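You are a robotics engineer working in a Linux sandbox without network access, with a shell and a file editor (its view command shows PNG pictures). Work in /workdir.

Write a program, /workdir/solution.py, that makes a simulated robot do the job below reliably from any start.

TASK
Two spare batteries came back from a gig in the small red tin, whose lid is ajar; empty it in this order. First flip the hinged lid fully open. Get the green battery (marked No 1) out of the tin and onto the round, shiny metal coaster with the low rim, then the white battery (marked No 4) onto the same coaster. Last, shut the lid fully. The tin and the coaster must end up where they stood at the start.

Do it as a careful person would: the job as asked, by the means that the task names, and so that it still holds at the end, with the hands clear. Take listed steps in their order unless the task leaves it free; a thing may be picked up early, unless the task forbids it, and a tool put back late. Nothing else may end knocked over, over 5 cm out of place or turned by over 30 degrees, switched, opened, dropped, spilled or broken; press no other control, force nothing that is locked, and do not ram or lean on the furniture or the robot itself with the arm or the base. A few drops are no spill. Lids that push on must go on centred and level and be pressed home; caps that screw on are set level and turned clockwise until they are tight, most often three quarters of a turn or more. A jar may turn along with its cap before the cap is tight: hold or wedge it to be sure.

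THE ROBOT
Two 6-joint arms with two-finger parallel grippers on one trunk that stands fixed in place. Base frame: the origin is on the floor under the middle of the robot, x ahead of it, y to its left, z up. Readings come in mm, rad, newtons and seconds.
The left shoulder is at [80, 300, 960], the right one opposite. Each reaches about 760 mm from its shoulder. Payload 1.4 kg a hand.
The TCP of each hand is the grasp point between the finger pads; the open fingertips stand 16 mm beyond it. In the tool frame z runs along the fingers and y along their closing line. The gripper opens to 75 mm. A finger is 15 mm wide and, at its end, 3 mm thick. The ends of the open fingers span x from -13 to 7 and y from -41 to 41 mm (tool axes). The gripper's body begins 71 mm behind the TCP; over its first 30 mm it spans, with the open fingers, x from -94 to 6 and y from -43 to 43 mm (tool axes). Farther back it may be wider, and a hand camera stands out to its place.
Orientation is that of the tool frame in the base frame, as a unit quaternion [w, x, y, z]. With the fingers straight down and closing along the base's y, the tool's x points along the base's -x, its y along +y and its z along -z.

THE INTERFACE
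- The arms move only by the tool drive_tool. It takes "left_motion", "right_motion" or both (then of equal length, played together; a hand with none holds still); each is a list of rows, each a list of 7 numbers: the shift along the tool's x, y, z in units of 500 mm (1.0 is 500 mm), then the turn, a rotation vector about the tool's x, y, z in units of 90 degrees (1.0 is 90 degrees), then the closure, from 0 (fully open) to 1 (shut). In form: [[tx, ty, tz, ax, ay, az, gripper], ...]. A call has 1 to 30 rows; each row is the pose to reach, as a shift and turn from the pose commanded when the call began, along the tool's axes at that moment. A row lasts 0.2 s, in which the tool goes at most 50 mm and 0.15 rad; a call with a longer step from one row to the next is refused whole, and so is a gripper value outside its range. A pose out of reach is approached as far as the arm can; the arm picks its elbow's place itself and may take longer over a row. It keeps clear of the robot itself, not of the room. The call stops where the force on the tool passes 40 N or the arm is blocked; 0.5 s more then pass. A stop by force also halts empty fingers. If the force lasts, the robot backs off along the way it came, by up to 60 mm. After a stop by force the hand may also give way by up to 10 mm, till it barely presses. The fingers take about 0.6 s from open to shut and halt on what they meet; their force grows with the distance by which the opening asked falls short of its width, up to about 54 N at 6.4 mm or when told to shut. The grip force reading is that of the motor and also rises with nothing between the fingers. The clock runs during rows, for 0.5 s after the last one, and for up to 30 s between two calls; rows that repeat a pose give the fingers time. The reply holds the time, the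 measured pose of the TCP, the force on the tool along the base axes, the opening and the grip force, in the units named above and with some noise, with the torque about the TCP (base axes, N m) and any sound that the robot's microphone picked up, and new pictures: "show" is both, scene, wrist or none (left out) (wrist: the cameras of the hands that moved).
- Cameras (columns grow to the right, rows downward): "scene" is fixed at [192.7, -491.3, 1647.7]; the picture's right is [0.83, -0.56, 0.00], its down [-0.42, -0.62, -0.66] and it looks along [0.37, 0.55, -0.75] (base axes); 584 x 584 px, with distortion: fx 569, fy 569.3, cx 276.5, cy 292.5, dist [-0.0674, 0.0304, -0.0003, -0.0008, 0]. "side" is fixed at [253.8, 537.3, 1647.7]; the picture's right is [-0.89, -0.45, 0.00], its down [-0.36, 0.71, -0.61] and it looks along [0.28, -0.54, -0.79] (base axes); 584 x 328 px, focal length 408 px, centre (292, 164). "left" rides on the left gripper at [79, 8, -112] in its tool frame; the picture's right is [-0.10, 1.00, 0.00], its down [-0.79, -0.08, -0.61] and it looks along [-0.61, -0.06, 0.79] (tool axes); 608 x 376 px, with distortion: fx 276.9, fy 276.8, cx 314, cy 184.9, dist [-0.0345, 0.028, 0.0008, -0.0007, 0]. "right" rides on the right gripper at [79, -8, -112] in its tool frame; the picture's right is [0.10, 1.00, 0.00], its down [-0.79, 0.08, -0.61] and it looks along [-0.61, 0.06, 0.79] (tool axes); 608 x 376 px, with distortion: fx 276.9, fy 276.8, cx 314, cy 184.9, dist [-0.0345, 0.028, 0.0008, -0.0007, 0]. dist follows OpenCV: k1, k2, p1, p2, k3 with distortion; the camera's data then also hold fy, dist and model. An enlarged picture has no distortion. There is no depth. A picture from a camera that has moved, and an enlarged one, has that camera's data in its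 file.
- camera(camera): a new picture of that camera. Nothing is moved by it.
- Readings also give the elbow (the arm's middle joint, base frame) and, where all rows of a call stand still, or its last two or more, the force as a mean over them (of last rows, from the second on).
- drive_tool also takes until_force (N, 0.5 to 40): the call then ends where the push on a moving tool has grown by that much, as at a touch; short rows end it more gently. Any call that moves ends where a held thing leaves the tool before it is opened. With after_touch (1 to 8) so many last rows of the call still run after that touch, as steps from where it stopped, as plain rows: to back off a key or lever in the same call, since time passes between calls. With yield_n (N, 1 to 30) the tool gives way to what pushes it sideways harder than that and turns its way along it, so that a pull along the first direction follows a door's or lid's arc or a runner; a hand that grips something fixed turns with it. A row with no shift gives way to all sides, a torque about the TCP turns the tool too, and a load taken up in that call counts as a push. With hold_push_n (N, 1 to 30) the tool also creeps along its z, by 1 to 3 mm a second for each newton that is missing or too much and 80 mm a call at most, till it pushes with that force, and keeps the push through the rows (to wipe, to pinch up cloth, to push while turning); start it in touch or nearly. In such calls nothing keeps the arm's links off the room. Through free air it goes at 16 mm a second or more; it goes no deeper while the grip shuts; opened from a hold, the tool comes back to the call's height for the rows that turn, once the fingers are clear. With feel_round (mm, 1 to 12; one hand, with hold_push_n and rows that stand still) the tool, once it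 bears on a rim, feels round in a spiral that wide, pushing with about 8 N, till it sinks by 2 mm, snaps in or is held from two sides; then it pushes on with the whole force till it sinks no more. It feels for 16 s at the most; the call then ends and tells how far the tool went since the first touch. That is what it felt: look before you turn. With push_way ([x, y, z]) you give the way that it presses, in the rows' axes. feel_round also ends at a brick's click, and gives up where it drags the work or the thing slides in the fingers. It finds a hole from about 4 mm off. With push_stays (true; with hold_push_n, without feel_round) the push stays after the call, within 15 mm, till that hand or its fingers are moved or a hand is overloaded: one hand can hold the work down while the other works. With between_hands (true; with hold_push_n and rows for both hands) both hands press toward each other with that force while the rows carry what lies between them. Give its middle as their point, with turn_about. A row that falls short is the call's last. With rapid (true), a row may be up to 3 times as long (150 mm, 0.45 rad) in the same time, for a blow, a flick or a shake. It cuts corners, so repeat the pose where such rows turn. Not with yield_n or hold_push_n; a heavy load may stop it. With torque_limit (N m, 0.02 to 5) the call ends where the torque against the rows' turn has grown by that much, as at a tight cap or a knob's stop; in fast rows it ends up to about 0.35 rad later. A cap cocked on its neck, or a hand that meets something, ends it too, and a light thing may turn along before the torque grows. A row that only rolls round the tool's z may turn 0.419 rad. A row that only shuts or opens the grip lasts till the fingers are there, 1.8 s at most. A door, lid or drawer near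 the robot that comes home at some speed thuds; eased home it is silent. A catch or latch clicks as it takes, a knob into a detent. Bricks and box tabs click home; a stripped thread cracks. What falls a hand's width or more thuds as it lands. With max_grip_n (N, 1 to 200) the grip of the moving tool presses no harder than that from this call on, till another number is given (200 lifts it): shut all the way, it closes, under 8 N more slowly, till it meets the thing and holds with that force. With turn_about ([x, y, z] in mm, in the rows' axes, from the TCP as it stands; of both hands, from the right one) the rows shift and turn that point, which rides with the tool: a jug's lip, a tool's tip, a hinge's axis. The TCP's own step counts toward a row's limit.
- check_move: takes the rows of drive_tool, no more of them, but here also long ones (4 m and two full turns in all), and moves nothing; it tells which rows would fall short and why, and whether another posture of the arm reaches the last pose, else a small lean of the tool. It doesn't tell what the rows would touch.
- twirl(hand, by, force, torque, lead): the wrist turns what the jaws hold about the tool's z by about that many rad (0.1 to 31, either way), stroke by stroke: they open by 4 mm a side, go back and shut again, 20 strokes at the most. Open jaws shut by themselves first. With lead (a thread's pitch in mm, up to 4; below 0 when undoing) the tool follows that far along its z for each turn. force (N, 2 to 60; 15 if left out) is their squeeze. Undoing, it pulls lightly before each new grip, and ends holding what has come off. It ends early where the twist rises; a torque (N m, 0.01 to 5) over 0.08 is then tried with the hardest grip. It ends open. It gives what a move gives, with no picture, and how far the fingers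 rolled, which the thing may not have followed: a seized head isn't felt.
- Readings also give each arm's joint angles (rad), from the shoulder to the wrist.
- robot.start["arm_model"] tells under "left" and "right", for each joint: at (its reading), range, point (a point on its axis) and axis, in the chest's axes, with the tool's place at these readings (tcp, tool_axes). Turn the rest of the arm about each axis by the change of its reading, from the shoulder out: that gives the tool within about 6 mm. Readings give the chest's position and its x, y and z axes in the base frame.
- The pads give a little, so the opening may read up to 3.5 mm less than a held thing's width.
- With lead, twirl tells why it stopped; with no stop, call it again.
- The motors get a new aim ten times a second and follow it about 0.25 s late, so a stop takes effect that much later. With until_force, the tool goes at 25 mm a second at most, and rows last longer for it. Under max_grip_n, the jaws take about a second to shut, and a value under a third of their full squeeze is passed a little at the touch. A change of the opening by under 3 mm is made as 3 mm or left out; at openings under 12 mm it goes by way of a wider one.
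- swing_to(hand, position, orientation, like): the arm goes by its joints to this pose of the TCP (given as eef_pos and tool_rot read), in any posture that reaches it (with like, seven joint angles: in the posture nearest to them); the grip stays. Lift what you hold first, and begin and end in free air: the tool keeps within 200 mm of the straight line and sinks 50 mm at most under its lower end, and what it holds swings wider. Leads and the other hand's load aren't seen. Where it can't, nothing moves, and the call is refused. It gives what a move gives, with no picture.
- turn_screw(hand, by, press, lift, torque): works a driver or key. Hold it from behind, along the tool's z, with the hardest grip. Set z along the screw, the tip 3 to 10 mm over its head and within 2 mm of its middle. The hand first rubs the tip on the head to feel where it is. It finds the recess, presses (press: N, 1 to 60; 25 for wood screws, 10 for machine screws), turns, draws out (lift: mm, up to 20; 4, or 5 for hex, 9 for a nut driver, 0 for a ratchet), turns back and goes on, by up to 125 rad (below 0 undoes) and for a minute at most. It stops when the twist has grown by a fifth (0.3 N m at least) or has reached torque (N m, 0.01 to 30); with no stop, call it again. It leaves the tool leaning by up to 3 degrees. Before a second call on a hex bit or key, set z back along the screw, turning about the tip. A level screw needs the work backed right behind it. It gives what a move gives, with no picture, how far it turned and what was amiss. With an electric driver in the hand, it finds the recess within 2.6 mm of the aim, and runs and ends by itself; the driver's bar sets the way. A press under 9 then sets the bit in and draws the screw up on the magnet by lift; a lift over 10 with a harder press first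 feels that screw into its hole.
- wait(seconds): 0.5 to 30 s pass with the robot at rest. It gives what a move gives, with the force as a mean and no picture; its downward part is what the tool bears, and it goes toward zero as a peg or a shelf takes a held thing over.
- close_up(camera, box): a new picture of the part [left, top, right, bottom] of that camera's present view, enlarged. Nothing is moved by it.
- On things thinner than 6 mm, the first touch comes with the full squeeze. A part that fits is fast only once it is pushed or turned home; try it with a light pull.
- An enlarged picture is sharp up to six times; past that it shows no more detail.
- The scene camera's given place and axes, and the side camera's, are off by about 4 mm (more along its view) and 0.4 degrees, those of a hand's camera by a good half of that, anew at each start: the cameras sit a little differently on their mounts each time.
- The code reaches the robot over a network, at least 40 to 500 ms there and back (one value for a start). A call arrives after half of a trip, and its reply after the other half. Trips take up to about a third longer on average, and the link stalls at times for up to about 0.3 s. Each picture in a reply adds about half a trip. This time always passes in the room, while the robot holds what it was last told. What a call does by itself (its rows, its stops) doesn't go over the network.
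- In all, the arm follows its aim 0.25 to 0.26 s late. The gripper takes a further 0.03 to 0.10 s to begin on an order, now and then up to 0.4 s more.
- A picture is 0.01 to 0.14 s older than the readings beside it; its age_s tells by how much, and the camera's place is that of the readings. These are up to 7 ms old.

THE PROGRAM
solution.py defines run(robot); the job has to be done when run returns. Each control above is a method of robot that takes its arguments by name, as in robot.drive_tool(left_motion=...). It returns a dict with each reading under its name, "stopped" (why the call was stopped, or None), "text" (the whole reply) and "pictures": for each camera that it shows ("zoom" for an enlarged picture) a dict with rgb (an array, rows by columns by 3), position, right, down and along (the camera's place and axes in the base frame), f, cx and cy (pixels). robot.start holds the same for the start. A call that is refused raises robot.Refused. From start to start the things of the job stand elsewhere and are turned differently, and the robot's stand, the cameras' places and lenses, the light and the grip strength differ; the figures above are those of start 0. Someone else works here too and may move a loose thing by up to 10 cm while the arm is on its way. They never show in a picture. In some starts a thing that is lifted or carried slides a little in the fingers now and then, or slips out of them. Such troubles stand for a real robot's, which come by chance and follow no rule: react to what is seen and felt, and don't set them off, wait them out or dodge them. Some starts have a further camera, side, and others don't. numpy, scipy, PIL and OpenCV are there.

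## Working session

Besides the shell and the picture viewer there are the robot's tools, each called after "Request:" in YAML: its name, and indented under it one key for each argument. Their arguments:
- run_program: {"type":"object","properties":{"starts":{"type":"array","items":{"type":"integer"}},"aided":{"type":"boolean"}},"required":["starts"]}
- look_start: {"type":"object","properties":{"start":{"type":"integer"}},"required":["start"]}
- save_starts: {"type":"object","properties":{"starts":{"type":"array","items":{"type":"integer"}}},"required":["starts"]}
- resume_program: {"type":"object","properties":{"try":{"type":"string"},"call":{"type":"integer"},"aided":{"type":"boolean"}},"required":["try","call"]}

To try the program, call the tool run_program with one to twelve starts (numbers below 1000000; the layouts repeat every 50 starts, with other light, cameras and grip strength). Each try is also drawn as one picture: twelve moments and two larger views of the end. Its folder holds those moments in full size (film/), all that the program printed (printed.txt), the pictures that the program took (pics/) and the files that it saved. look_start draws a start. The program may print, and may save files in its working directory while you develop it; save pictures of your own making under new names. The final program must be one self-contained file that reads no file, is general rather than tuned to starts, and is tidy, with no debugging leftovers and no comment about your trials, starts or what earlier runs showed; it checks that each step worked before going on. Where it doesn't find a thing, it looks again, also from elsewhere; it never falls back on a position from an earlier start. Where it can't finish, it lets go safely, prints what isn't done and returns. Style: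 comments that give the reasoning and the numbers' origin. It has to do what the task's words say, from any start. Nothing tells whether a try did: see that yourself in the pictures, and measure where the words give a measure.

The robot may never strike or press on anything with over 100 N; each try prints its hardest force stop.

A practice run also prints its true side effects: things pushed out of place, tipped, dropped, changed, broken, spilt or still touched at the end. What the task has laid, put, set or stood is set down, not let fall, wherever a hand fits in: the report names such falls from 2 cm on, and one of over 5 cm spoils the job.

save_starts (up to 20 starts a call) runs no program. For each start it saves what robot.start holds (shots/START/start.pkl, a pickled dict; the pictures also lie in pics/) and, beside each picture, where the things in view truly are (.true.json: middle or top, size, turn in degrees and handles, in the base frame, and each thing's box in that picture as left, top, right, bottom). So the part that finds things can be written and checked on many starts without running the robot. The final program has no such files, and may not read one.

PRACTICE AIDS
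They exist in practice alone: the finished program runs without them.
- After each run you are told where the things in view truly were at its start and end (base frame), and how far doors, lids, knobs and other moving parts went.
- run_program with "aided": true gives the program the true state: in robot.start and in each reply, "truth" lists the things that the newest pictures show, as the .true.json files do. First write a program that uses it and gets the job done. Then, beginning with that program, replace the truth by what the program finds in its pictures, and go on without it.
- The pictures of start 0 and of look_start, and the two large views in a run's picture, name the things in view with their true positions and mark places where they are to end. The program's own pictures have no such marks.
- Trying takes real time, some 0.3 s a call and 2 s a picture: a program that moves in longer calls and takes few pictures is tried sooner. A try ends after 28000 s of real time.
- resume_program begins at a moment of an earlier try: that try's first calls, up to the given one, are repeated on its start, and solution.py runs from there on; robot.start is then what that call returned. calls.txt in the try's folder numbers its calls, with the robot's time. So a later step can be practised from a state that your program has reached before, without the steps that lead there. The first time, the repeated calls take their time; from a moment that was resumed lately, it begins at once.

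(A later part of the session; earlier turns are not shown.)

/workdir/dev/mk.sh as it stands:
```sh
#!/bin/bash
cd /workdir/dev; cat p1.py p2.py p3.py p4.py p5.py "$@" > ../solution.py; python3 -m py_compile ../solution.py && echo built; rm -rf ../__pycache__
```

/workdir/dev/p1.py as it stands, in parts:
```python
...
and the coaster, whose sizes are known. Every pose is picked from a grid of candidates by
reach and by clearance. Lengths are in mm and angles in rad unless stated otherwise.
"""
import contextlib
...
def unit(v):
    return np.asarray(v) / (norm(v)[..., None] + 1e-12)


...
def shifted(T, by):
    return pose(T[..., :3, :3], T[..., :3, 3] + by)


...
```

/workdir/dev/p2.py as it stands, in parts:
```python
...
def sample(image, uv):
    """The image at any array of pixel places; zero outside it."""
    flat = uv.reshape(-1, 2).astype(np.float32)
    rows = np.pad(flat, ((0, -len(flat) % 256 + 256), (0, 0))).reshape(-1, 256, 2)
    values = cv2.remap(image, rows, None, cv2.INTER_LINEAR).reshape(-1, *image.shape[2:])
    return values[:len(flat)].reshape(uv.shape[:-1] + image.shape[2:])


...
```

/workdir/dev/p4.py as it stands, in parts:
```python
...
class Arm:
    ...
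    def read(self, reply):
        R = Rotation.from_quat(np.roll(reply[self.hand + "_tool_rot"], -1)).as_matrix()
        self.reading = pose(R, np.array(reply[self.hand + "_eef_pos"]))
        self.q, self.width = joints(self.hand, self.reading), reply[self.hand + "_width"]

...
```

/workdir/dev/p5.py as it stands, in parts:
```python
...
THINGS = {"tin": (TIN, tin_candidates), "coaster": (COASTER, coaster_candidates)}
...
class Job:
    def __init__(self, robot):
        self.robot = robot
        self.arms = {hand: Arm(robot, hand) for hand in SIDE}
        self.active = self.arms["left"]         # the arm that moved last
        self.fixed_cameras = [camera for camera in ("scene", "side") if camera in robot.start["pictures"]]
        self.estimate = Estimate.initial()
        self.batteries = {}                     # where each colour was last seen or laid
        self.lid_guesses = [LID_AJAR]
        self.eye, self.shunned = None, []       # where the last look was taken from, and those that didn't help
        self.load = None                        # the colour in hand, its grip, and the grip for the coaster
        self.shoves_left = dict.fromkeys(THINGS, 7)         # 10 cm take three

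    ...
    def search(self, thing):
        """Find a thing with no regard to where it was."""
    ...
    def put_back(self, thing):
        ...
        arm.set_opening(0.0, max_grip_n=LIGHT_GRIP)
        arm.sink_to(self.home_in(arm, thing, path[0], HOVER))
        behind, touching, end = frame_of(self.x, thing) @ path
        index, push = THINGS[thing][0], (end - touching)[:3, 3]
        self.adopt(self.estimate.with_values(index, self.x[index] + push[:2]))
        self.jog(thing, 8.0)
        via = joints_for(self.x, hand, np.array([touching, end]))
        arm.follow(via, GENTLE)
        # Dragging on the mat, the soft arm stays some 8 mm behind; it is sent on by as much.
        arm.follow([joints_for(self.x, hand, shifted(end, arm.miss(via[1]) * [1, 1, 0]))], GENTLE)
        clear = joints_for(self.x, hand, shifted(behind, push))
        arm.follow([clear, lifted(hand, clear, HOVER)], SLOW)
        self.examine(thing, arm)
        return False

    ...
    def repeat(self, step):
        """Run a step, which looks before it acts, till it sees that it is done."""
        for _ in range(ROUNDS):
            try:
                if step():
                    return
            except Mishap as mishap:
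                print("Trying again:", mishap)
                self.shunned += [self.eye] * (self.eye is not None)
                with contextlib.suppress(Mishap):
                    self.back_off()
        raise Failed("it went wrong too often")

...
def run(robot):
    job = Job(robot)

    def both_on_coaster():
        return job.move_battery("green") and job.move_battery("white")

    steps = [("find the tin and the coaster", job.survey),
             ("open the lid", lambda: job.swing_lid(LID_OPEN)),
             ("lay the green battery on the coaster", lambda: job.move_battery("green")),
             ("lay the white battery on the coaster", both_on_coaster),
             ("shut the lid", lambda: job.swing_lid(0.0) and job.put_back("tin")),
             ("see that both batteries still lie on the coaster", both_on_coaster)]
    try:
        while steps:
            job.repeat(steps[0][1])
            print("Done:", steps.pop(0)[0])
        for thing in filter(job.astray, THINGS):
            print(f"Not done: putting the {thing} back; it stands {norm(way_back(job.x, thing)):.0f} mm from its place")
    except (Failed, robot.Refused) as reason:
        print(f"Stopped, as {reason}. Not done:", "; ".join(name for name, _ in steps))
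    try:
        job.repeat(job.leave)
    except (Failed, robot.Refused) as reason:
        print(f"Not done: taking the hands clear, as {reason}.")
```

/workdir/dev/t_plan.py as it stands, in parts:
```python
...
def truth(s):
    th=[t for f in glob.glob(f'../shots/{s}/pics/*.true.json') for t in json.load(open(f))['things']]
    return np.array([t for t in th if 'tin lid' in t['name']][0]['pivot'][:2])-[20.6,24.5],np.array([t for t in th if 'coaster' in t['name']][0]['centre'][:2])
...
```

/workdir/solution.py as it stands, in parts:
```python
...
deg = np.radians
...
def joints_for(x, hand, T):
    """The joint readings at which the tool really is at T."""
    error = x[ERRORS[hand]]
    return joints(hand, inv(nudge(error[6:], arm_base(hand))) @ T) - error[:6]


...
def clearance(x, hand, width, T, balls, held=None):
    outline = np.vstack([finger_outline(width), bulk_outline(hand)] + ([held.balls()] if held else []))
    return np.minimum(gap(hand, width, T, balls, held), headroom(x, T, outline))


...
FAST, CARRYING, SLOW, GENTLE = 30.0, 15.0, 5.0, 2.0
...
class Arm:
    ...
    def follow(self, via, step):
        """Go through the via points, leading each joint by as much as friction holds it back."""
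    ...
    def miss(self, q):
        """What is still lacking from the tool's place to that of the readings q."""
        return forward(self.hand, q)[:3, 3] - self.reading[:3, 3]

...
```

Request:
run_program:
  starts: [69,83]
  aided: true

```text
start 69: the program ran to its end; ended at 1129 s after 544 calls; force stops 0; side effects: coaster was pushed out of place; picture: runs/040_start69/film.png
truly, at the start (base frame, mm): pick tin lid middle [571.0, 101.0, 971.0], turned to 29.6 degrees (shut 0.0, open 115.0); rechargeable battery middle [558.0, 110.0, 942.0], turned -90.0 degrees; metal coaster middle [546.0, -39.0, 937.0], turned -25.0 degrees; rechargeable battery middle [583.0, 90.0, 942.0], turned -90.0 degrees; clear key middle [570.0, 369.0, 946.0], slid to -0.0 (shut 0.0, open 2.0); keypad full stop key middle [570.0, 388.0, 946.0], slid to -0.0 (shut 0.0, open 2.0); keypad zero key middle [570.0, 416.0, 946.0], slid to -0.0 (shut 0.0, open 2.0); keypad enter key middle [590.0, 369.0, 947.0], slid to -0.0 (shut 0.0, open 2.0); keypad three key middle [590.0, 388.0, 947.0], slid to -0.0 (shut 0.0, open 2.0); right arrow key middle [570.0, 449.0, 946.0], slid to -0.0 (shut 0.0, open 2.0); keypad two key middle [590.0, 406.0, 947.0], slid to -0.0 (shut 0.0, open 2.0); keypad one key middle [590.0, 425.0, 947.0], slid to -0.0 (shut 0.0, open 2.0); down arrow key middle [570.0, 468.0, 946.0], slid to -0.0 (shut 0.0, open 2.0); keypad equals key middle [611.0, 369.0, 948.0], slid to -0.0 (shut 0.0, open 2.0); keypad six key middle [611.0, 388.0, 948.0], slid to -0.0 (shut 0.0, open 2.0); left arrow key middle [570.0, 486.0, 946.0], slid to -0.0 (shut 0.0, open 2.0)
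truly, at the end (base frame, mm): pick tin lid middle [600.0, 136.0, 986.0], turned to 115.0 degrees (shut 0.0, open 115.0); rechargeable battery middle [635.0, -13.0, 940.0], turned 55.0 degrees; metal coaster middle [575.0, -102.0, 939.0], turned -42.0 degrees; rechargeable battery middle [583.0, 89.0, 942.0], turned -90.0 degrees; clear key middle [570.0, 369.0, 946.0], slid to -0.0 (shut 0.0, open 2.0); keypad full stop key middle [570.0, 388.0, 946.0], slid to -0.0 (shut 0.0, open 2.0); keypad zero key middle [570.0, 416.0, 946.0], slid to -0.0 (shut 0.0, open 2.0); keypad enter key middle [590.0, 369.0, 947.0], slid to -0.0 (shut 0.0, open 2.0); keypad three key middle [590.0, 388.0, 947.0], slid to -0.0 (shut 0.0, open 2.0); keypad two key middle [590.0, 406.0, 947.0], slid to -0.0 (shut 0.0, open 2.0); right arrow key middle [570.0, 449.0, 946.0], slid to -0.0 (shut 0.0, open 2.0); keypad equals key middle [611.0, 369.0, 948.0], slid to -0.0 (shut 0.0, open 2.0); keypad one key middle [590.0, 425.0, 947.0], slid to -0.0 (shut 0.0, open 2.0); down arrow key middle [570.0, 468.0, 946.0], slid to -0.0 (shut 0.0, open 2.0); keypad six key middle [611.0, 388.0, 948.0], slid to -0.0 (shut 0.0, open 2.0); desk up key middle [432.0, -546.0, 887.0], slid to -0.0 (shut 0.0, open 2.0)
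truly, parts that move: pick tin lid turns from 0 (shut) to 115 (open) degrees: 29.6 at the start, 29.6 to 115 on the way, 115 at the end; clear key slides from 0 (shut) to 2 (open) mm: -0 at the start, -0 to -0 on the way, -0 at the end; keypad full stop key slides from 0 (shut) to 2 (open) mm: -0 at the start, -0 to -0 on the way, -0 at the end; keypad zero key slides from 0 (shut) to 2 (open) mm: -0 at the start, -0 to -0 on the way, -0 at the end; keypad enter key slides from 0 (shut) to 2 (open) mm: -0 at the start, -0 to -0 on the way, -0 at the end; keypad three key slides from 0 (shut) to 2 (open) mm: -0 at the start, -0 to -0 on the way, -0 at the end; right arrow key slides from 0 (shut) to 2 (open) mm: -0 at the start, -0 to -0 on the way, -0 at the end; keypad two key slides from 0 (shut) to 2 (open) mm: -0 at the start, -0 to -0 on the way, -0 at the end
.3] yaw -35 true [636. -16. 940.] 0.3s
PLAN left 50/9 -> left 50/9 2.8s
    left to [ 510.9  -80.3 1028. ] miss [1.4 1.1 0.1] w 74.9 t 1075.2 F [-2.6, 3.7, -1.4]
  [188] fit coaster left q 1.00 s 1.6 tin [572.  100.6] yaw -40.0 lid 113.8 co [ 576.8 -101.6] desk 931.3 0.0s
    left to [ 547.8   13.3 1064.1] miss [ 1.  -2.1  2.1] w 74.9 t 1078.1 F [2.5, -2.3, 1.0]
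  [189] fit tin left q 0.96 s 0.9 tin [572.  100.6] yaw -40.0 lid 113.8 co [ 576.6 -102. ] desk 931.3 0.1s
  [190] fit coaster left q 1.00 s 1.2 tin [572.  100.6] yaw -40.0 lid 113.8 co [ 576.6 -101.6] desk 931.3 0.0s
  [191] green 0.88 mat [638.6 -16.3 938.3] yaw -35 true [636. -16. 940.] 0.3s
PICK green cost 5.0 w 32.0 at [624.6  -7.4 946.5]
    open 32.0 -> 31.7 t 1083.3
    left to [625.1  -6.3 983.6] miss [ 1.7 -0.9  1.7] w 31.7 t 1088.2 F [-0.3, -1.1, 1.8]
    left to [625.1  -6.3 983.6] miss [ 0.6 -0.5  2.1] w 31.7 t 1089.8 F [-6.7, 4.4, -0.8]
    left to [625.4  -6.5 949.6] miss [-0.8  0.5 -6. ] w 31.7 t 1092.5 F [-2.1, 1.0, 1.3]
    open 0.0 -> 13.1 t 1095.1
    left to [625.1  -6.3 983.6] miss [ 1.5 -1.2  5.4] w 13.1 t 1098.4 F [1.2, -1.4, -1.9]
LAY green cost 0.4 at [ 569.2 -111.1  946.3] yaw -38 twist 0 slope 0
    left to [555.2 -99.3 994.4] miss [ 1.8 -2.   7.3] w 13.1 t 1101.9 F [4.9, -3.3, 0.1]
  [192] fit coaster left q 0.84 s 1.8 tin [572.  100.6] yaw -40.0 lid 113.8 co [ 576.5 -101.7] desk 931.3 0.1s
    left to [ 553.5 -102.   994.8] miss [ 0.6 -1.1  1. ] w 13.1 t 1104.1 F [-1.4, 0.8, -2.3]
    left to [ 553.5 -102.   994.8] miss [ 1.5 -0.1  0.8] w 13.1 t 1105.6 F [2.6, -0.7, -0.2]
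    left to [ 553.5 -102.   994.8] miss [ 1.6 -1.2  4.5] w 13.1 t 1107.2 F [11.1, -8.0, 3.1]
  [193] fit coaster left q 0.86 s 0.5 tin [572.  100.6] yaw -40.0 lid 113.8 co [ 576.5 -101.7] desk 931.3 0.1s
    left to [ 553.9 -101.8  995.1] miss [ 0.9 -1.2  3.6] w 13.1 t 1109.4 F [-1.0, 0.6, -1.3]
    left to [ 553.9 -101.8  995.1] miss [ 0.5  0.1 -0.3] w 13.1 t 1110.9 F [-1.2, 0.8, -2.6]
    left to [ 554.7 -102.5  961.1] miss [ 0.   0.3 -3.1] w 13.1 t 1114.0 F [-7.1, 4.6, -1.5]
    open 0.0 -> 13.8 t 1116.7
    open 17.8 -> 17.6 t 1119.2
    left to [ 553.9 -101.8  995.1] miss [ 0.  -0.4 -1.5] w 17.6 t 1124.0 F [5.3, -4.0, 0.9]
Stopped, as it went wrong too often. Not done: lay the green battery on the coaster; lay the white battery on the coaster; shut the lid; see that both batteries still lie on the coaster
    left to [ 336.4  300.1 1060. ] miss [ 1.9 -0.5 -2.1] w 17.6 t 1129.4 F [1.2, -1.3, 0.5]

start 83: the program ran to its end; ended at 609 s after 235 calls; force stops 0; side effects: none; picture: runs/040_start83/film.png
truly, at the start (base frame, mm): pick tin lid middle [521.0, 101.0, 971.0], turned to 29.4 degrees (shut 0.0, open 115.0); rechargeable battery middle [508.0, 111.0, 942.0], turned -90.0 degrees; metal coaster middle [430.0, -64.0, 937.0], turned 4.0 degrees; rechargeable battery middle [533.0, 90.0, 942.0], turned -90.0 degrees; desk up key middle [382.0, -546.0, 887.0], slid to -0.0 (shut 0.0, open 2.0); desk down key middle [382.0, -572.0, 887.0], slid to -0.0 (shut 0.0, open 2.0); clear key middle [520.0, 369.0, 946.0], slid to -0.0 (shut 0.0, open 2.0); keypad full stop key middle [520.0, 388.0, 946.0], slid to -0.0 (shut 0.0, open 2.0); pick tin middle [520.0, 100.0, 943.0], turned -40.0 degrees; keypad enter key middle [540.0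, 369.0, 947.0], slid to -0.0 (shut 0.0, open 2.0); keypad zero key middle [520.0, 416.0, 946.0], slid to -0.0 (shut 0.0, open 2.0); keypad three key middle [540.0, 388.0, 947.0], slid to -0.0 (shut 0.0, open 2.0); keypad equals key middle [561.0, 369.0, 948.0], slid to -0.0 (shut 0.0, open 2.0); keypad two key middle [540.0, 406.0, 947.0], slid to -0.0 (shut 0.0, open 2.0); keypad six key middle [561.0, 388.0, 948.0], slid to -0.0 (shut 0.0, open 2.0); right arrow key middle [520.0, 449.0, 946.0], slid to -0.0 (shut 0.0, open 2.0)
truly, at the end (base frame, mm): pick tin lid middle [492.0, 124.0, 954.0], turned to -0.0 degrees (shut 0.0, open 115.0); rechargeable battery middle [448.0, -50.0, 948.0], turned -145.0 degrees; metal coaster middle [434.0, -59.0, 937.0], turned 3.0 degrees; rechargeable battery middle [422.0, -70.0, 948.0], turned -142.0 degrees; pick tin middle [495.0, 126.0, 943.0], turned -46.0 degrees; desk up key middle [382.0, -546.0, 887.0], slid to -0.0 (shut 0.0, open 2.0); clear key middle [520.0, 369.0, 946.0], slid to -0.0 (shut 0.0, open 2.0); keypad full stop key middle [520.0, 388.0, 946.0], slid to -0.0 (shut 0.0, open 2.0); desk down key middle [382.0, -572.0, 887.0], slid to -0.0 (shut 0.0, open 2.0); keypad enter key middle [541.0, 369.0, 947.0], slid to -0.0 (shut 0.0, open 2.0); keypad three key middle [541.0, 388.0, 947.0], slid to -0.0 (shut 0.0, open 2.0); keypad zero key middle [520.0, 416.0, 946.0], slid to -0.0 (shut 0.0, open 2.0); keypad equals key middle [561.0, 369.0, 948.0], slid to -0.0 (shut 0.0, open 2.0); sit key middle [382.0, -598.0, 887.0], slid to -0.0 (shut 0.0, open 2.0); keypad two key middle [541.0, 406.0, 947.0], slid to -0.0 (shut 0.0, open 2.0); keypad six key middle [561.0, 388.0, 948.0], slid to -0.0 (shut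 0.0, open 2.0)
truly, parts that move: pick tin lid turns from 0 (shut) to 115 (open) degrees: 29.4 at the start, -0 to 115 on the way, -0 at the end; desk up key slides from 0 (shut) to 2 (open) mm: -0 at the start, -0 to -0 on the way, -0 at the end; desk down key slides from 0 (shut) to 2 (open) mm: -0 at the start, -0 to -0 on the way, -0 at the end; clear key slides from 0 (shut) to 2 (open) mm: -0 at the start, -0 to -0 on the way, -0 at the end; keypad full stop key slides from 0 (shut) to 2 (open) mm: -0 at the start, -0 to -0 on the way, -0 at the end; keypad enter key slides from 0 (shut) to 2 (open) mm: -0 at the start, -0 to -0 on the way, -0 at the end; keypad zero key slides from 0 (shut) to 2 (open) mm: -0 at the start, -0 to -0 on the way, -0 at the end; keypad three key slides from 0 (shut) to 2 (open) mm: -0 at the start, -0 to -0 on the way, -0 at the end
8.9] yaw 315 push [-7.3  8.9] [[448.0, -50.0, 948.0], [434.0, -59.0, 937.0], [422.0, -70.0, 948.0]]
SHOVE tin right cost 1.0 back [-7.3  8.9] yaw 315 push [-7.3  8.9] [[448.0, -50.0, 948.0], [434.0, -59.0, 937.0], [422.0, -70.0, 948.0]]
    right to [ 461.   108.3 1020.3] miss [ 0.3  0.7 -0.6] w 74.8 t 560.6 F [-0.2, -0.1, -1.7]
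  [75] fit tin right q 1.00 s 0.5 tin [493.7 123.8] yaw -44.7 lid -0.1 co [429.2 -58.3] desk 933.4 0.1s
SHOVE tin right cost 1.1 back [-7.4  9. ] yaw 315 push [-7.4  9. ] [[448.0, -50.0, 948.0], [434.0, -59.0, 937.0], [422.0, -70.0, 948.0]]
    open 0.0 -> 0.0 t 567.2
    right to [534.   60.6 989.2] miss [0.5 0.6 1.8] w 0.0 t 571.2 F [-0.9, -0.2, 1.4]
  [76] fit tin right q 0.60 s 1.6 tin [493.7 124. ] yaw -44.6 lid -0.1 co [429.2 -58.3] desk 933.3 0.1s
    right to [535.2  59.8 987.4] miss [-0.2  0.7  2.5] w 0.0 t 573.2 F [-6.6, -3.2, -2.3]
    right to [535.7  60.1 953.6] miss [-1.1  0.1 -3.3] w 0.0 t 576.0 F [-2.2, -0.8, 0.7]
    right to [523.3  75.6 957.8] miss [-6.2  3.5 -0.3] w 0.0 t 579.7 F [4.4, 2.1, 1.4]
    right to [517.1  79.3 957.8] miss [-6.   3.4 -1.8] w 0.0 t 582.8 F [5.8, 2.5, 0.4]
    right to [527.8  68.9 987.5] miss [-0.1  0.6 -0.2] w 0.0 t 586.8 F [2.3, 1.1, -1.0]
    right to [ 455.   115.4 1019.4] miss [0.4 0.  2.8] w 74.6 t 590.8 F [2.4, 2.5, 2.3]
  [77] fit tin right q 0.98 s 0.6 tin [487.4 130.2] yaw -45.5 lid -0.1 co [429.2 -58.3] desk 933.3 0.1s
    right to [ 456.1  112.7 1019.9] miss [-0.  -0.2  3.7] w 74.6 t 593.2 F [1.7, 2.7, -0.5]
  [78] fit tin right q 0.98 s 1.6 tin [487.4 129.9] yaw -45.5 lid -0.0 co [429.2 -58.3] desk 933.3 0.1s
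Done: shut the lid
    right to [ 403.4  -62.2 1006. ] miss [0.  1.1 0.4] w 74.6 t 596.8 F [2.7, 3.1, 2.0]
  [79] fit coaster right q 0.98 s 1.0 tin [488.4 128.5] yaw -45.6 lid -0.0 co [429. -58.] desk 933.3 0.1s
  [80] green 0.83 coaster [442.9 -49.9 948.3] yaw -56 true [448. -50. 948.] 0.3s
  [81] white 0.84 coaster [417.4 -69.5 948.3] yaw -54 true [422. -70. 948.] 0.6s
    right to [ 402.   -60.4 1005.3] miss [0.3 0.6 0. ] w 74.6 t 600.1 F [-0.5, -0.9, -1.0]
  [82] fit coaster right q 1.00 s 1.7 tin [488.4 128.5] yaw -45.6 lid -0.0 co [429. -58.] desk 933.3 0.1s
  [83] green 0.84 coaster [443.  -49.5 948.3] yaw -55 true [448. -50. 948.] 0.3s
  [84] white 0.83 coaster [417.4 -69.5 948.3] yaw -54 true [422. -70. 948.] 0.6s
Done: see that both batteries still lie on the coaster
    right to [ 323.4 -378.5 1060. ] miss [ 0.7  0.6 -0.9] w 74.6 t 608.9 F [3.1, -0.4, 2.5]
```

```bash
cd /workdir; cut -c1-140 runs/040_start69/printed.txt | grep "^LAY\|^SHOVE\|Trying\|green [01]" | sed 's/  */ /g' | head -40; cut -c1-120 runs/040_start83/printed.txt | grep "^SHOVE\|Trying" | sed 's/  */ /g' | awk 'NR%3==0'
```

```text
 [16] green 0.79 tin [558. 108.5 938.9] yaw -2 true [558. 110. 942.] 0.3s
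 [20] green 0.95 tin [559. 109.2 939.2] yaw 1 true [558. 110. 942.] 0.3s
Trying again: PRETEND moved
SHOVE coaster left cost 0.8 back [ 28.3 -64. ] yaw 320 push [ 14.1 -32. ] [[556.0, 113.0, 990.0], [546.0, -39.0, 937.0], [583.0, 89.0, 942.0
SHOVE coaster right cost 0.7 back [ 28.3 -64. ] yaw 320 push [ 14.1 -32. ] [[556.0, 113.0, 990.0], [546.0, -39.0, 937.0], [583.0, 89.0, 942.
LAY green cost 3.2 at [538.4 229. 937.1] yaw -45 twist 0 slope 0
SHOVE coaster left cost 0.8 back [ 28.3 -64. ] yaw 320 push [ 14.1 -32. ] [[538.0, 232.0, 940.0], [546.0, -39.0, 937.0], [583.0, 89.0, 942.0
SHOVE coaster right cost 0.7 back [ 28.3 -64. ] yaw 320 push [ 14.1 -32. ] [[538.0, 232.0, 940.0], [546.0, -39.0, 937.0], [583.0, 89.0, 942.
SHOVE coaster right cost 0.7 back [ 28.3 -64. ] yaw 320 push [ 14.1 -32. ] [[538.0, 232.0, 940.0], [546.0, -39.0, 937.0], [583.0, 89.0, 942.
Trying again: the coaster is not where it was
SHOVE coaster left cost 0.8 back [ 28.3 -64. ] yaw 320 push [ 14.1 -32. ] [[538.0, 232.0, 940.0], [605.0, -7.0, 937.0], [583.0, 89.0, 942.0]
SHOVE coaster right cost 0.7 back [ 28.3 -64. ] yaw 320 push [ 14.1 -32. ] [[538.0, 232.0, 940.0], [605.0, -7.0, 937.0], [583.0, 89.0, 942.0
Trying again: the coaster was not seen where it was expected
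SHOVE coaster left cost 4.1 back [-31.1 -96.5] yaw 320 push [-20.8 -22.4] [[538.0, 232.0, 940.0], [605.0, -7.0, 937.0], [583.0, 89.0, 942.0]
SHOVE coaster right cost 2.9 back [-31.1 -96.5] yaw 320 push [-10.4 -32.2] [[538.0, 232.0, 940.0], [605.0, -7.0, 937.0], [583.0, 89.0, 942.0
SHOVE coaster right cost 3.0 back [-31.1 -96.5] yaw 320 push [-10.4 -32.2] [[538.0, 232.0, 940.0], [605.0, -7.0, 937.0], [583.0, 89.0, 942.0
SHOVE coaster left cost 2.2 back [-29.7 -85. ] yaw 320 push [ -9.9 -28.3] [[538.0, 232.0, 940.0], [602.0, -15.0, 937.0], [583.0, 89.0, 942.0
SHOVE coaster right cost 3.1 back [-29.7 -85. ] yaw 320 push [ -9.9 -28.3] [[538.0, 232.0, 940.0], [602.0, -15.0, 937.0], [583.0, 89.0, 942.
SHOVE coaster left cost 2.5 back [-27.9 -87.1] yaw 320 push [ -9.3 -29. ] [[538.0, 232.0, 940.0], [602.0, -15.0, 937.0], [583.0, 89.0, 942.0
SHOVE coaster left cost 1.3 back [-20.8 -65.5] yaw 321 push [-10.4 -32.7] [[538.0, 232.0, 940.0], [595.0, -37.0, 937.0], [583.0, 89.0, 942.0
SHOVE coaster right cost 1.5 back [-20.8 -65.5] yaw 321 push [-10.4 -32.7] [[538.0, 232.0, 940.0], [595.0, -37.0, 937.0], [583.0, 89.0, 942.
SHOVE coaster left cost 1.3 back [-20.7 -65.5] yaw 321 push [-10.3 -32.8] [[538.0, 232.0, 940.0], [595.0, -37.0, 937.0], [583.0, 89.0, 942.0
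SHOVE coaster left cost 0.8 back [-10.8 -36.8] yaw 321 push [-10.8 -36.8] [[538.0, 232.0, 940.0], [584.0, -68.0, 937.0], [583.0, 89.0, 942.0
SHOVE coaster right cost 1.2 back [-10.8 -36.8] yaw 321 push [-10.8 -36.8] [[538.0, 232.0, 940.0], [584.0, -68.0, 937.0], [583.0, 89.0, 942.
SHOVE coaster left cost 0.8 back [-10.8 -36.9] yaw 321 push [-10.8 -36.9] [[538.0, 232.0, 940.0], [584.0, -68.0, 937.0], [583.0, 89.0, 942.0
 [45] green 0.85 mat [538.3 232.3 938.5] yaw -43 true [538. 232. 940.] 0.3s
 [49] green 0.83 mat [539.1 233. 938.5] yaw -47 true [538. 232. 940.] 0.3s
LAY green cost 2.1 at [573.3 -86.7 947.5] yaw -38 twist 0 slope -3
 [54] green 0.76 mat [627.5 -13.3 938.4] yaw -35 true [625. -13. 940.] 0.4s
 [57] green 0.86 mat [625.4 -12.6 938.4] yaw -33 true [625. -13. 940.] 0.3s
 [61] green 0.85 mat [625.4 -12.7 938.3] yaw -35 true [625. -13. 940.] 0.4s
LAY green cost 0.5 at [578.1 -87.8 946.3] yaw -38 twist 0 slope 0
 [67] green 0.77 mat [633.6 -18.5 938.3] yaw -35 true [631. -18. 940.] 0.4s
 [70] green 0.84 mat [632.5 -18.6 938.3] yaw -35 true [631. -18. 940.] 0.3s
 [74] green 0.85 mat [632.2 -18.3 938.3] yaw -35 true [631. -18. 940.] 0.4s
LAY green cost 0.3 at [582.9 -91.2 946.3] yaw -38 twist 0 slope 0
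 [80] green 0.80 mat [637.7 -18.6 938.2] yaw -36 true [635. -18. 940.] 0.3s
 [83] green 0.84 mat [637. -18.7 938.2] yaw -37 true [635. -18. 940.] 0.3s
 [87] green 0.89 mat [636.8 -18.6 938.3] yaw -38 true [635. -18. 940.] 0.4s
LAY green cost 0.3 at [ 569.3 -110.1 946.3] yaw -38 twist 0 slope 0
SHOVE coaster right cost 0.8 back [ 68.2 -16. ] yaw 321 push [34.1 -8. ] [[506.0, 116.0, 989.0], [430.0, -64.0, 937.0], 
SHOVE coaster right cost 0.8 back [ 68.2 -16. ] yaw 321 push [34.1 -8. ] [[436.0, 45.0, 940.0], [430.0, -64.0, 937.0], [
SHOVE coaster right cost 0.7 back [11.4 -6.9] yaw 321 push [11.4 -6.9] [[436.0, 45.0, 940.0], [486.0, -72.0, 937.0], [53
SHOVE coaster right cost 0.8 back [-72. 9.9] yaw 320 push [-36. 5.] [[509.0, -62.0, 948.0], [503.0, -72.0, 937.0], 
SHOVE coaster right cost 0.8 back [-36. -1.7] yaw 320 push [-36. -1.7] [[479.0, -53.0, 948.0], [469.0, -63.0, 937.0]
SHOVE tin right cost 1.5 back [-28.5 31.4] yaw 320 push [-14.2 15.7] [[448.0, -50.0, 948.0], [434.0, -59.0, 937.0], [4
SHOVE tin right cost 1.1 back [-7.4 9. ] yaw 315 push [-7.4 9. ] [[448.0, -50.0, 948.0], [434.0, -59.0, 937.0], [422.0
```

View /workdir/runs/040_start69/film.png

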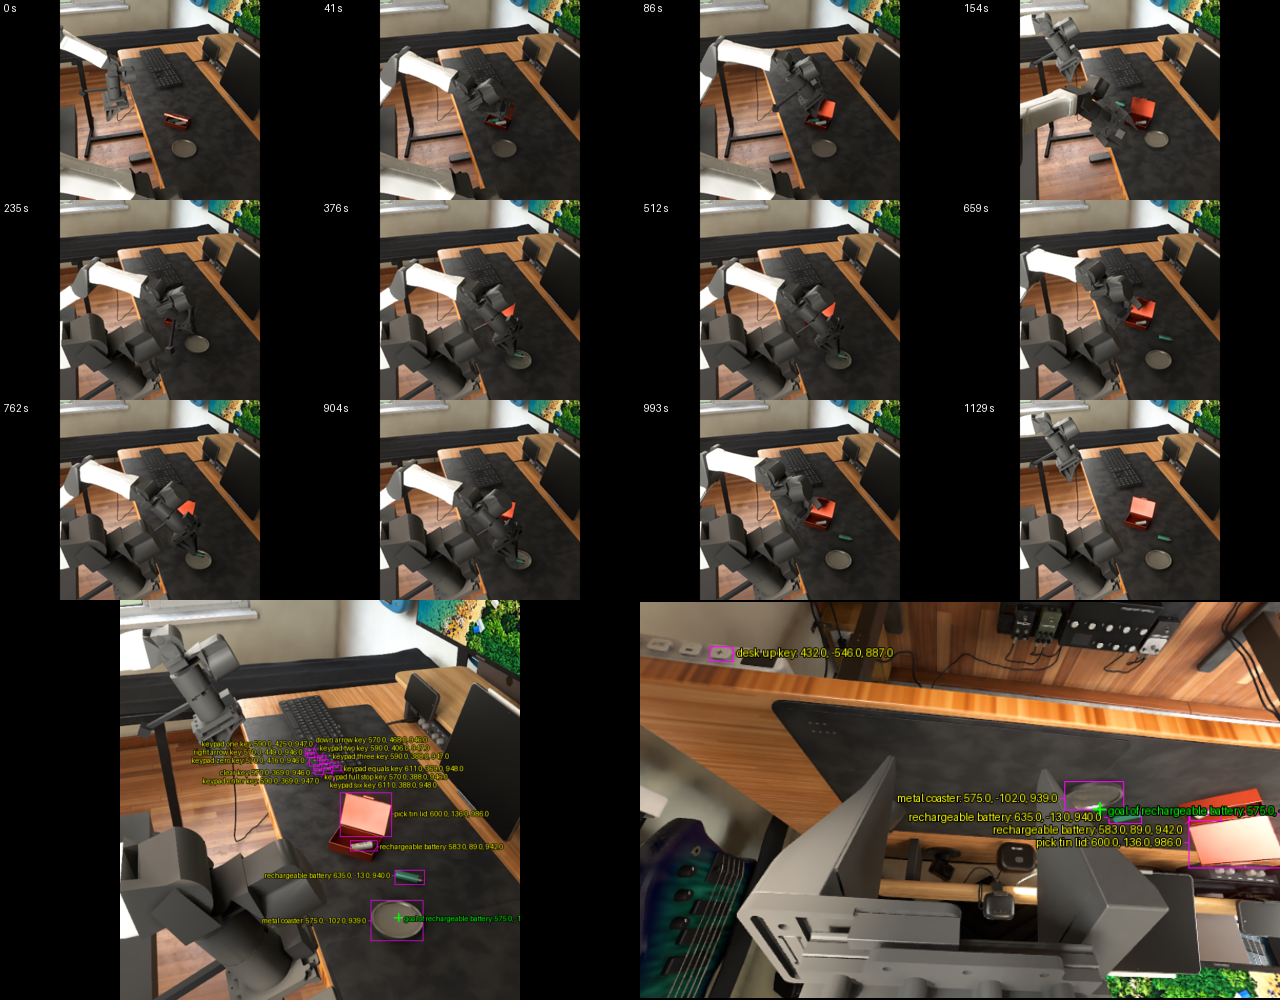

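```bash
cd /workdir; for s in 83 69; do cut -c1-150 runs/040_start$s/printed.txt | grep "^SHOVE" | sed 's/  */ /g' | python3 -c "
import sys,re
last=None
for l in sys.stdin:
    m=re.search(r'SHOVE (\w+) .*back \[(.*?)\].*push \[(.*?)\] (.*)',l)
    c=re.search(r'\[([\d.]+), (-?[\d.]+), 93[79]',m[4])
    k=(m[1],c and c[0]) if m[1]=='coaster' else m[2]
    if k!=last:print(m[1],'back',m[2],'push',m[3],c and c[0])
    last=k
"; done; cd dev; python3 - <<'E'
__name__='x';exec(open('t_plan.py').read())
print(sorted((round(truth(s)[1][1]-truth(s)[0][1]),s) for s in range(50))[:14])
E
```

```text
coaster back  68.2 -16.  push 34.1 -8.  [430.0, -64.0, 937
coaster back 11.4 -6.9 push 11.4 -6.9 [486.0, -72.0, 937
coaster back -72.2 10.9 push -36.1 5.5 [503.0, -72.0, 937
coaster back -35.8 -1.6 push -35.8 -1.6 [469.0, -63.0, 937
tin back -27. 31.2 push -13.5 15.6 [434.0, -59.0, 937
tin back -28.5 31.4 push -14.2 15.7 [434.0, -59.0, 937
tin back -7.3 8.9 push -7.3 8.9 [434.0, -59.0, 937
tin back -7.4 9.  push -7.4 9.  [434.0, -59.0, 937
coaster back  28.3 -64.  push  14.1 -32.  [546.0, -39.0, 937
coaster back  28.3 -64.  push  14.1 -32.  [605.0, -7.0, 937
coaster back -29.7 -85.  push  -9.9 -28.3 [602.0, -15.0, 937
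coaster back -20.8 -65.5 push -10.4 -32.7 [595.0, -37.0, 937
coaster back -10.8 -36.8 push -10.8 -36.8 [584.0, -68.0, 937
[(-164, 33), (-162, 37), (-156, 1), (-154, 31), (-154, 32), (-154, 44), (-152, 5), (-152, 45), (-150, 8), (-150, 40), (-148, 10), (-148, 14), (-146, 11), (-146, 24)]
```

```bash
cd /workdir; cut -c1-130 runs/040_start83/printed.txt | sed 's/  */ /g' | awk '/^SHOVE coaster right/{n++} n>=3 && n<=4' | head -18; echo ...; cut -c1-130 runs/040_start83/printed.txt | sed 's/  */ /g' | awk '/^SHOVE tin right/{n++} n==2' | head -14; echo ...;  cut -c1-130 runs/040_start69/printed.txt | sed 's/  */ /g' | awk '/^SHOVE coaster right/{n++} n==6' | head -14
```

```text
SHOVE coaster right cost 0.8 back [ 68.2 -16. ] yaw 321 push [34.1 -8. ] [[436.0, 45.0, 940.0], [430.0, -64.0, 937.0], [533.0, 90.
 open 0.0 -> 0.0 t 155.0
 right to [367.2 -51. 984.1] miss [ 0.1 1.3 -0.7] w 0.0 t 158.9 F [3.6, 2.6, 1.7]
 [24] fit coaster right q 1.00 s 0.8 tin [515.7 102.6] yaw -39.5 lid 113.8 co [427. -62.1] desk 933.2 0.0s
 right to [367.5 -50.7 950.5] miss [1.5 0.6 3.3] w 0.0 t 162.5 F [-0.7, -1.4, 0.4]
 right to [410.1 -61.2 954.7] miss [26.4 -5.9 2. ] w 0.4 t 170.1 F [-10.8, -1.2, 3.9]
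 right to [436.7 -67.6 954.8] miss [4.7 0.1 0.5] w 0.0 t 178.9 F [-5.3, -2.9, -0.7]
 right to [401.6 -59.7 984.6] miss [0.3 0.9 1.6] w 0.0 t 183.3 F [3.7, 0.8, 0.5]
 right to [ 431.3 -70.3 1005. ] miss [0.2 0. 1.6] w 74.8 t 187.7 F [-3.7, -2.2, -2.5]
 [25] fit coaster right q 1.00 s 2.9 tin [515.7 102.5] yaw -39.5 lid 113.8 co [483.7 -71.3] desk 933.3 0.1s
SHOVE coaster left cost 0.8 back [11.4 -6.9] yaw 321 push [11.4 -6.9] [[436.0, 45.0, 940.0], [486.0, -72.0, 937.0], [533.0, 90.0, 
SHOVE coaster right cost 0.7 back [11.4 -6.9] yaw 321 push [11.4 -6.9] [[436.0, 45.0, 940.0], [486.0, -72.0, 937.0], [533.0, 90.0,
 right to [ 454.5 -71.2 1004.4] miss [-0.7 -0. 1.8] w 74.8 t 191.2 F [-3.5, -2.0, -1.6]
 [26] fit coaster right q 0.99 s 0.4 tin [515.7 102.6] yaw -39.5 lid 113.8 co [483.7 -71.3] desk 933.3 0.0s
...
SHOVE tin right cost 1.5 back [-28.5 31.4] yaw 320 push [-14.2 15.7] [[448.0, -50.0, 948.0], [434.0, -59.0, 937.0], [422.0, -70.
 open 0.0 -> 0.0 t 529.4
 right to [558.1 41.4 987.5] miss [ 0.4 0.2 -0.4] w 0.0 t 533.4 F [0.5, 0.9, 2.1]
 [72] fit tin right q 0.75 s 1.4 tin [514.9 101.6] yaw -40.1 lid -0.2 co [429.2 -58.3] desk 933.4 0.1s
 right to [559.3 40.3 986.4] miss [0.9 0.1 3.1] w 0.0 t 535.3 F [-0.3, -1.4, 0.2]
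 right to [559.7 40.6 952.4] miss [-0.6 0.6 -3.3] w 0.0 t 538.0 F [-2.4, -1.4, 0.7]
 right to [540.2 62.7 956.5] miss [-6.3 5.4 -0.9] w 0.0 t 542.8 F [6.5, 3.3, 3.0]
 right to [533.9 68.3 956.6] miss [-4.7 3.3 -1.8] w 0.0 t 546.1 F [6.7, 3.5, 0.8]
 right to [545.1 56.3 986.5] miss [-0.6 -0.2 -1.2] w 0.0 t 549.9 F [-0.7, -0.9, -1.3]
 right to [ 468.5 101.3 1019.2] miss [-0.2 -0.3 0. ] w 74.8 t 554.3 F [-2.2, -3.7, -1.1]
 [73] fit tin right q 1.00 s 1.4 tin [493.7 124. ] yaw -44.7 lid -0.1 co [429.2 -58.3] desk 933.4 0.1s
 right to [ 461.5 108. 1019.4] miss [0.8 0.8 4.2] w 74.8 t 556.7 F [5.2, 6.1, 1.4]
 [74] fit tin right q 1.00 s 0.8 tin [493.7 123.9] yaw -44.7 lid -0.1 co [429.2 -58.3] desk 933.4 0.1s
SHOVE tin left cost 1.1 back [-7.3 8.9] yaw 315 push [-7.3 8.9] [[448.0, -50.0, 948.0], [434.0, -59.0, 937.0], [422.0, -70.0, 94
...
SHOVE coaster right cost 3.0 back [-31.1 -96.5] yaw 320 push [-10.4 -32.2] [[538.0, 232.0, 940.0], [605.0, -7.0, 937.0], [583.0, 8
 open 0.0 -> 0.6 t 164.1
 right to [618.4 39.2 974.1] miss [ 0.7 -0.7 0.2] w 0.6 t 172.1 F [0.6, 1.0, 1.5]
 [29] fit coaster right q 0.99 s 1.7 tin [571.8 101.6] yaw -39.6 lid 113.7 co [607.6 -8.1] desk 931.2 0.1s
 right to [619. 42.4 975.3] miss [-0.8 0. -0. ] w 0.6 t 174.2 F [1.2, 0.3, -0.1]
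 [30] fit coaster right q 1.00 s 1.9 tin [571.9 101.7] yaw -39.6 lid 113.7 co [607.7 -8. ] desk 931.3 0.0s
 right to [617.1 45.3 975.9] miss [-1. 0.3 0.7] w 0.6 t 176.1 F [-2.1, -1.5, 0.4]
 [31] fit coaster right q 1.00 s 0.3 tin [571.9 101.7] yaw -39.6 lid 113.6 co [607.7 -8. ] desk 931.4 0.1s
 right to [616.9 45.1 941.8] miss [-0.4 -1.3 -5.3] w 0.6 t 179.3 F [0.2, -0.8, 2.0]
 right to [604.3 5.5 945.7] miss [-1.7 -5.6 -7.3] w 0.6 t 186.7 F [5.0, 3.3, 1.3]
 right to [602.6 -0. 945.7] miss [-2.3 -3.8 -7. ] w 0.6 t 189.9 F [6.8, 3.6, 0.3]
 right to [606.7 13.1 975.7] miss [-1.1 0.6 1. ] w 0.6 t 193.8 F [6.2, 3.0, 0.3]
 right to [ 553. -63.3 1029. ] miss [-0.4 -1.1 0.8] w 74.6 t 198.0 F [1.4, 1.4, -2.0]
 [32] fit coaster right q 1.00 s 2.9 tin [571.9 101.7] yaw -39.8 lid 113.6 co [606.3 -19.6] desk 931.3 0.1s
```

```bash
cd /workdir/dev; python3 - <<'E'
def sub(f,a,b):
    s=open(f).read();assert s.count(a)==1,(f,a,s.count(a));open(f,'w').write(s.replace(a,b))
sub('p5.py','''        # Dragging on the mat, the soft arm stays some 8 mm behind; it is sent on by as much.
        arm.follow([joints_for(self.x, hand, shifted(end, arm.miss(via[1]) * [1, 1, 0]))], GENTLE)
''','''        # Dragging on the mat holds the soft arm back by up to 8 mm; any more is a snag, not to be forced.
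        lag = np.clip(arm.miss(via[1]) @ unit(push), 0, 8)
        arm.follow([joints_for(self.x, hand, shifted(end, lag * unit(push)))], GENTLE)
''')
sub('p5.py','''            except Mishap as mishap:
                print("Trying again:", mishap)
                self.shunned += [self.eye] * (self.eye is not None)
                with contextlib.suppress(Mishap):
''','''            except (Mishap, self.robot.Refused) as mishap:
                print("Trying again:", mishap)
                if self.eye is not None:
                    self.shunned.append(self.eye)
                with contextlib.suppress(Mishap, self.robot.Refused):
''')
s=open('p5.py').read().replace('except (Failed, robot.Refused) as reason','except Failed as reason');open('p5.py','w').write(s)
sub('p1.py','''reach and by clearance. Lengths are in mm and angles in rad unless stated otherwise.
''','''reach and by clearance. Each step looks first, acts, and repeats till it sees that it is
done; a tin or coaster that has left its place is slid back to it.

Lengths are in mm and angles in rad unless stated otherwise.
''')
E
./mk.sh; cd ..; awk 'length>120{print FILENAME": "NR": "length}' solution.py | wc -l; awk 'length>120{print NR": "$0}' solution.py; python3 -m pyflakes solution.py 2>&1 | head; python3 - <<'E'
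import ast,re,collections
s=open('/workdir/solution.py').read();t=ast.parse(s)
names=set()
for n in ast.walk(t):
    if isinstance(n,(ast.FunctionDef,ast.ClassDef)):names.add(n.name)
    if isinstance(n,ast.Name) and isinstance(n.ctx,ast.Store):names.add(n.id)
    if isinstance(n,ast.Attribute) and isinstance(n.ctx,ast.Store):names.add(n.attr)
    if isinstance(n,ast.arg):names.add(n.arg)
loads=collections.Counter(n.id if isinstance(n,ast.Name) else n.attr for n in ast.walk(t) if isinstance(n,(ast.Name,ast.Attribute)) and isinstance(n.ctx,ast.Load))
print([n for n in names if not loads[n]])
for f in ast.walk(t):
    if isinstance(f,ast.FunctionDef):
        st={n.id for n in ast.walk(f) if isinstance(n,ast.Name) and isinstance(n.ctx,ast.Store)}|{a.arg for a in f.args.args}
        ld={n.id for n in ast.walk(f) if isinstance(n,ast.Name) and isinstance(n.ctx,ast.Load)}
        if st-ld-{'_'}:print(f.name,st-ld-{'_'})
E
```

```text
built
5
793:     places = places[(sample(cv2.GaussianBlur(layers[..., 3] * seen, (0, 0), 2 * mm), uv) > 0.5) & (sample(contrast, uv) > 0.2)]
1030:         room = min(cdist(own[:, :2] + part * length * way[:2], other[:, :2]).min() - other[:, 3].max() for part in (0.5, 1))
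1076:     end, skew, aside, width = grid([-1, 1], deg([0, -7, 7, -14, 14, -22, 22]), [0, -1.5, 1.5, -3, 3], [20.0, 24.0, 32.0])
1601:         """The last degrees go by sight: at the stop under 1 N, too little to feel, tips the tin, and the batteries roll."""
1698:         behind, pushed, clear = (joints_for(self.x, arm.hand, shifted(touching, by * way)) for by in (-6, push, push - 8))
python3.13: No module named pyflakes
['run', '__init__', '_']
```

```bash
cd /workdir/dev; python3 - <<'E'
def sub(f,a,b):
    s=open(f).read();assert s.count(a)==1,(f,a,s.count(a));open(f,'w').write(s.replace(a,b))
sub('p2.py','''    places = places[(sample(cv2.GaussianBlur(layers[..., 3] * seen, (0, 0), 2 * mm), uv) > 0.5) & (sample(contrast, uv) > 0.2)]
''','''    painted = cv2.GaussianBlur(layers[..., 3] * seen, (0, 0), 2 * mm)
    places = places[(sample(painted, uv) > 0.5) & (sample(contrast, uv) > 0.2)]
''')
sub('p3.py','''        room = min(cdist(own[:, :2] + part * length * way[:2], other[:, :2]).min() - other[:, 3].max() for part in (0.5, 1))
''','''        passing = np.vstack([own[:, :2] + part * length * way[:2] for part in (0.5, 1)])
        room = cdist(passing, other[:, :2]).min() - other[:, 3].max()
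''')
sub('p3.py','''deg([0, -7, 7, -14, 14, -22, 22]), [0, -1.5, 1.5, -3, 3], [20.0, 24.0, 32.0])''','''deg([0, -7, 7, -14, 14, -22, 22]),
                                   [0, -1.5, 1.5, -3, 3], [20.0, 24.0, 32.0])''')
sub('p5.py','''"""The last degrees go by sight: at the stop under 1 N, too little to feel, tips the tin, and the batteries roll."""''','''"""The last degrees go by sight: against the stop, a push too light to feel (under 1 N) would tip the tin."""''')
sub('p5.py','''        behind, pushed, clear = (joints_for(self.x, arm.hand, shifted(touching, by * way)) for by in (-6, push, push - 8))
''','''        behind, pushed, clear = joints_for(self.x, arm.hand, shifted(touching, np.outer([-6, push, push - 8], way)))
''')
sub('p5.py','''dict.fromkeys(THINGS, 7)         # 10 cm take three''','''dict.fromkeys(THINGS, 7)      # 10 cm take three''')
E
./mk.sh; awk 'length>120{print NR": "$0}' ../solution.py; grep -n "print\|open(" ../solution.py; cp ../solution.py old/final_a.py
```

```text
built
1735:                print("Trying again:", mishap)
1765:            print("Done:", steps.pop(0)[0])
1767:            print(f"Not done: putting the {thing} back; it stands {norm(way_back(job.x, thing)):.0f} mm from its place")
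1769:        print(f"Stopped, as {reason}. Not done:", "; ".join(name for name, _ in steps))
1773:        print(f"Not done: taking the hands clear, as {reason}.")
```

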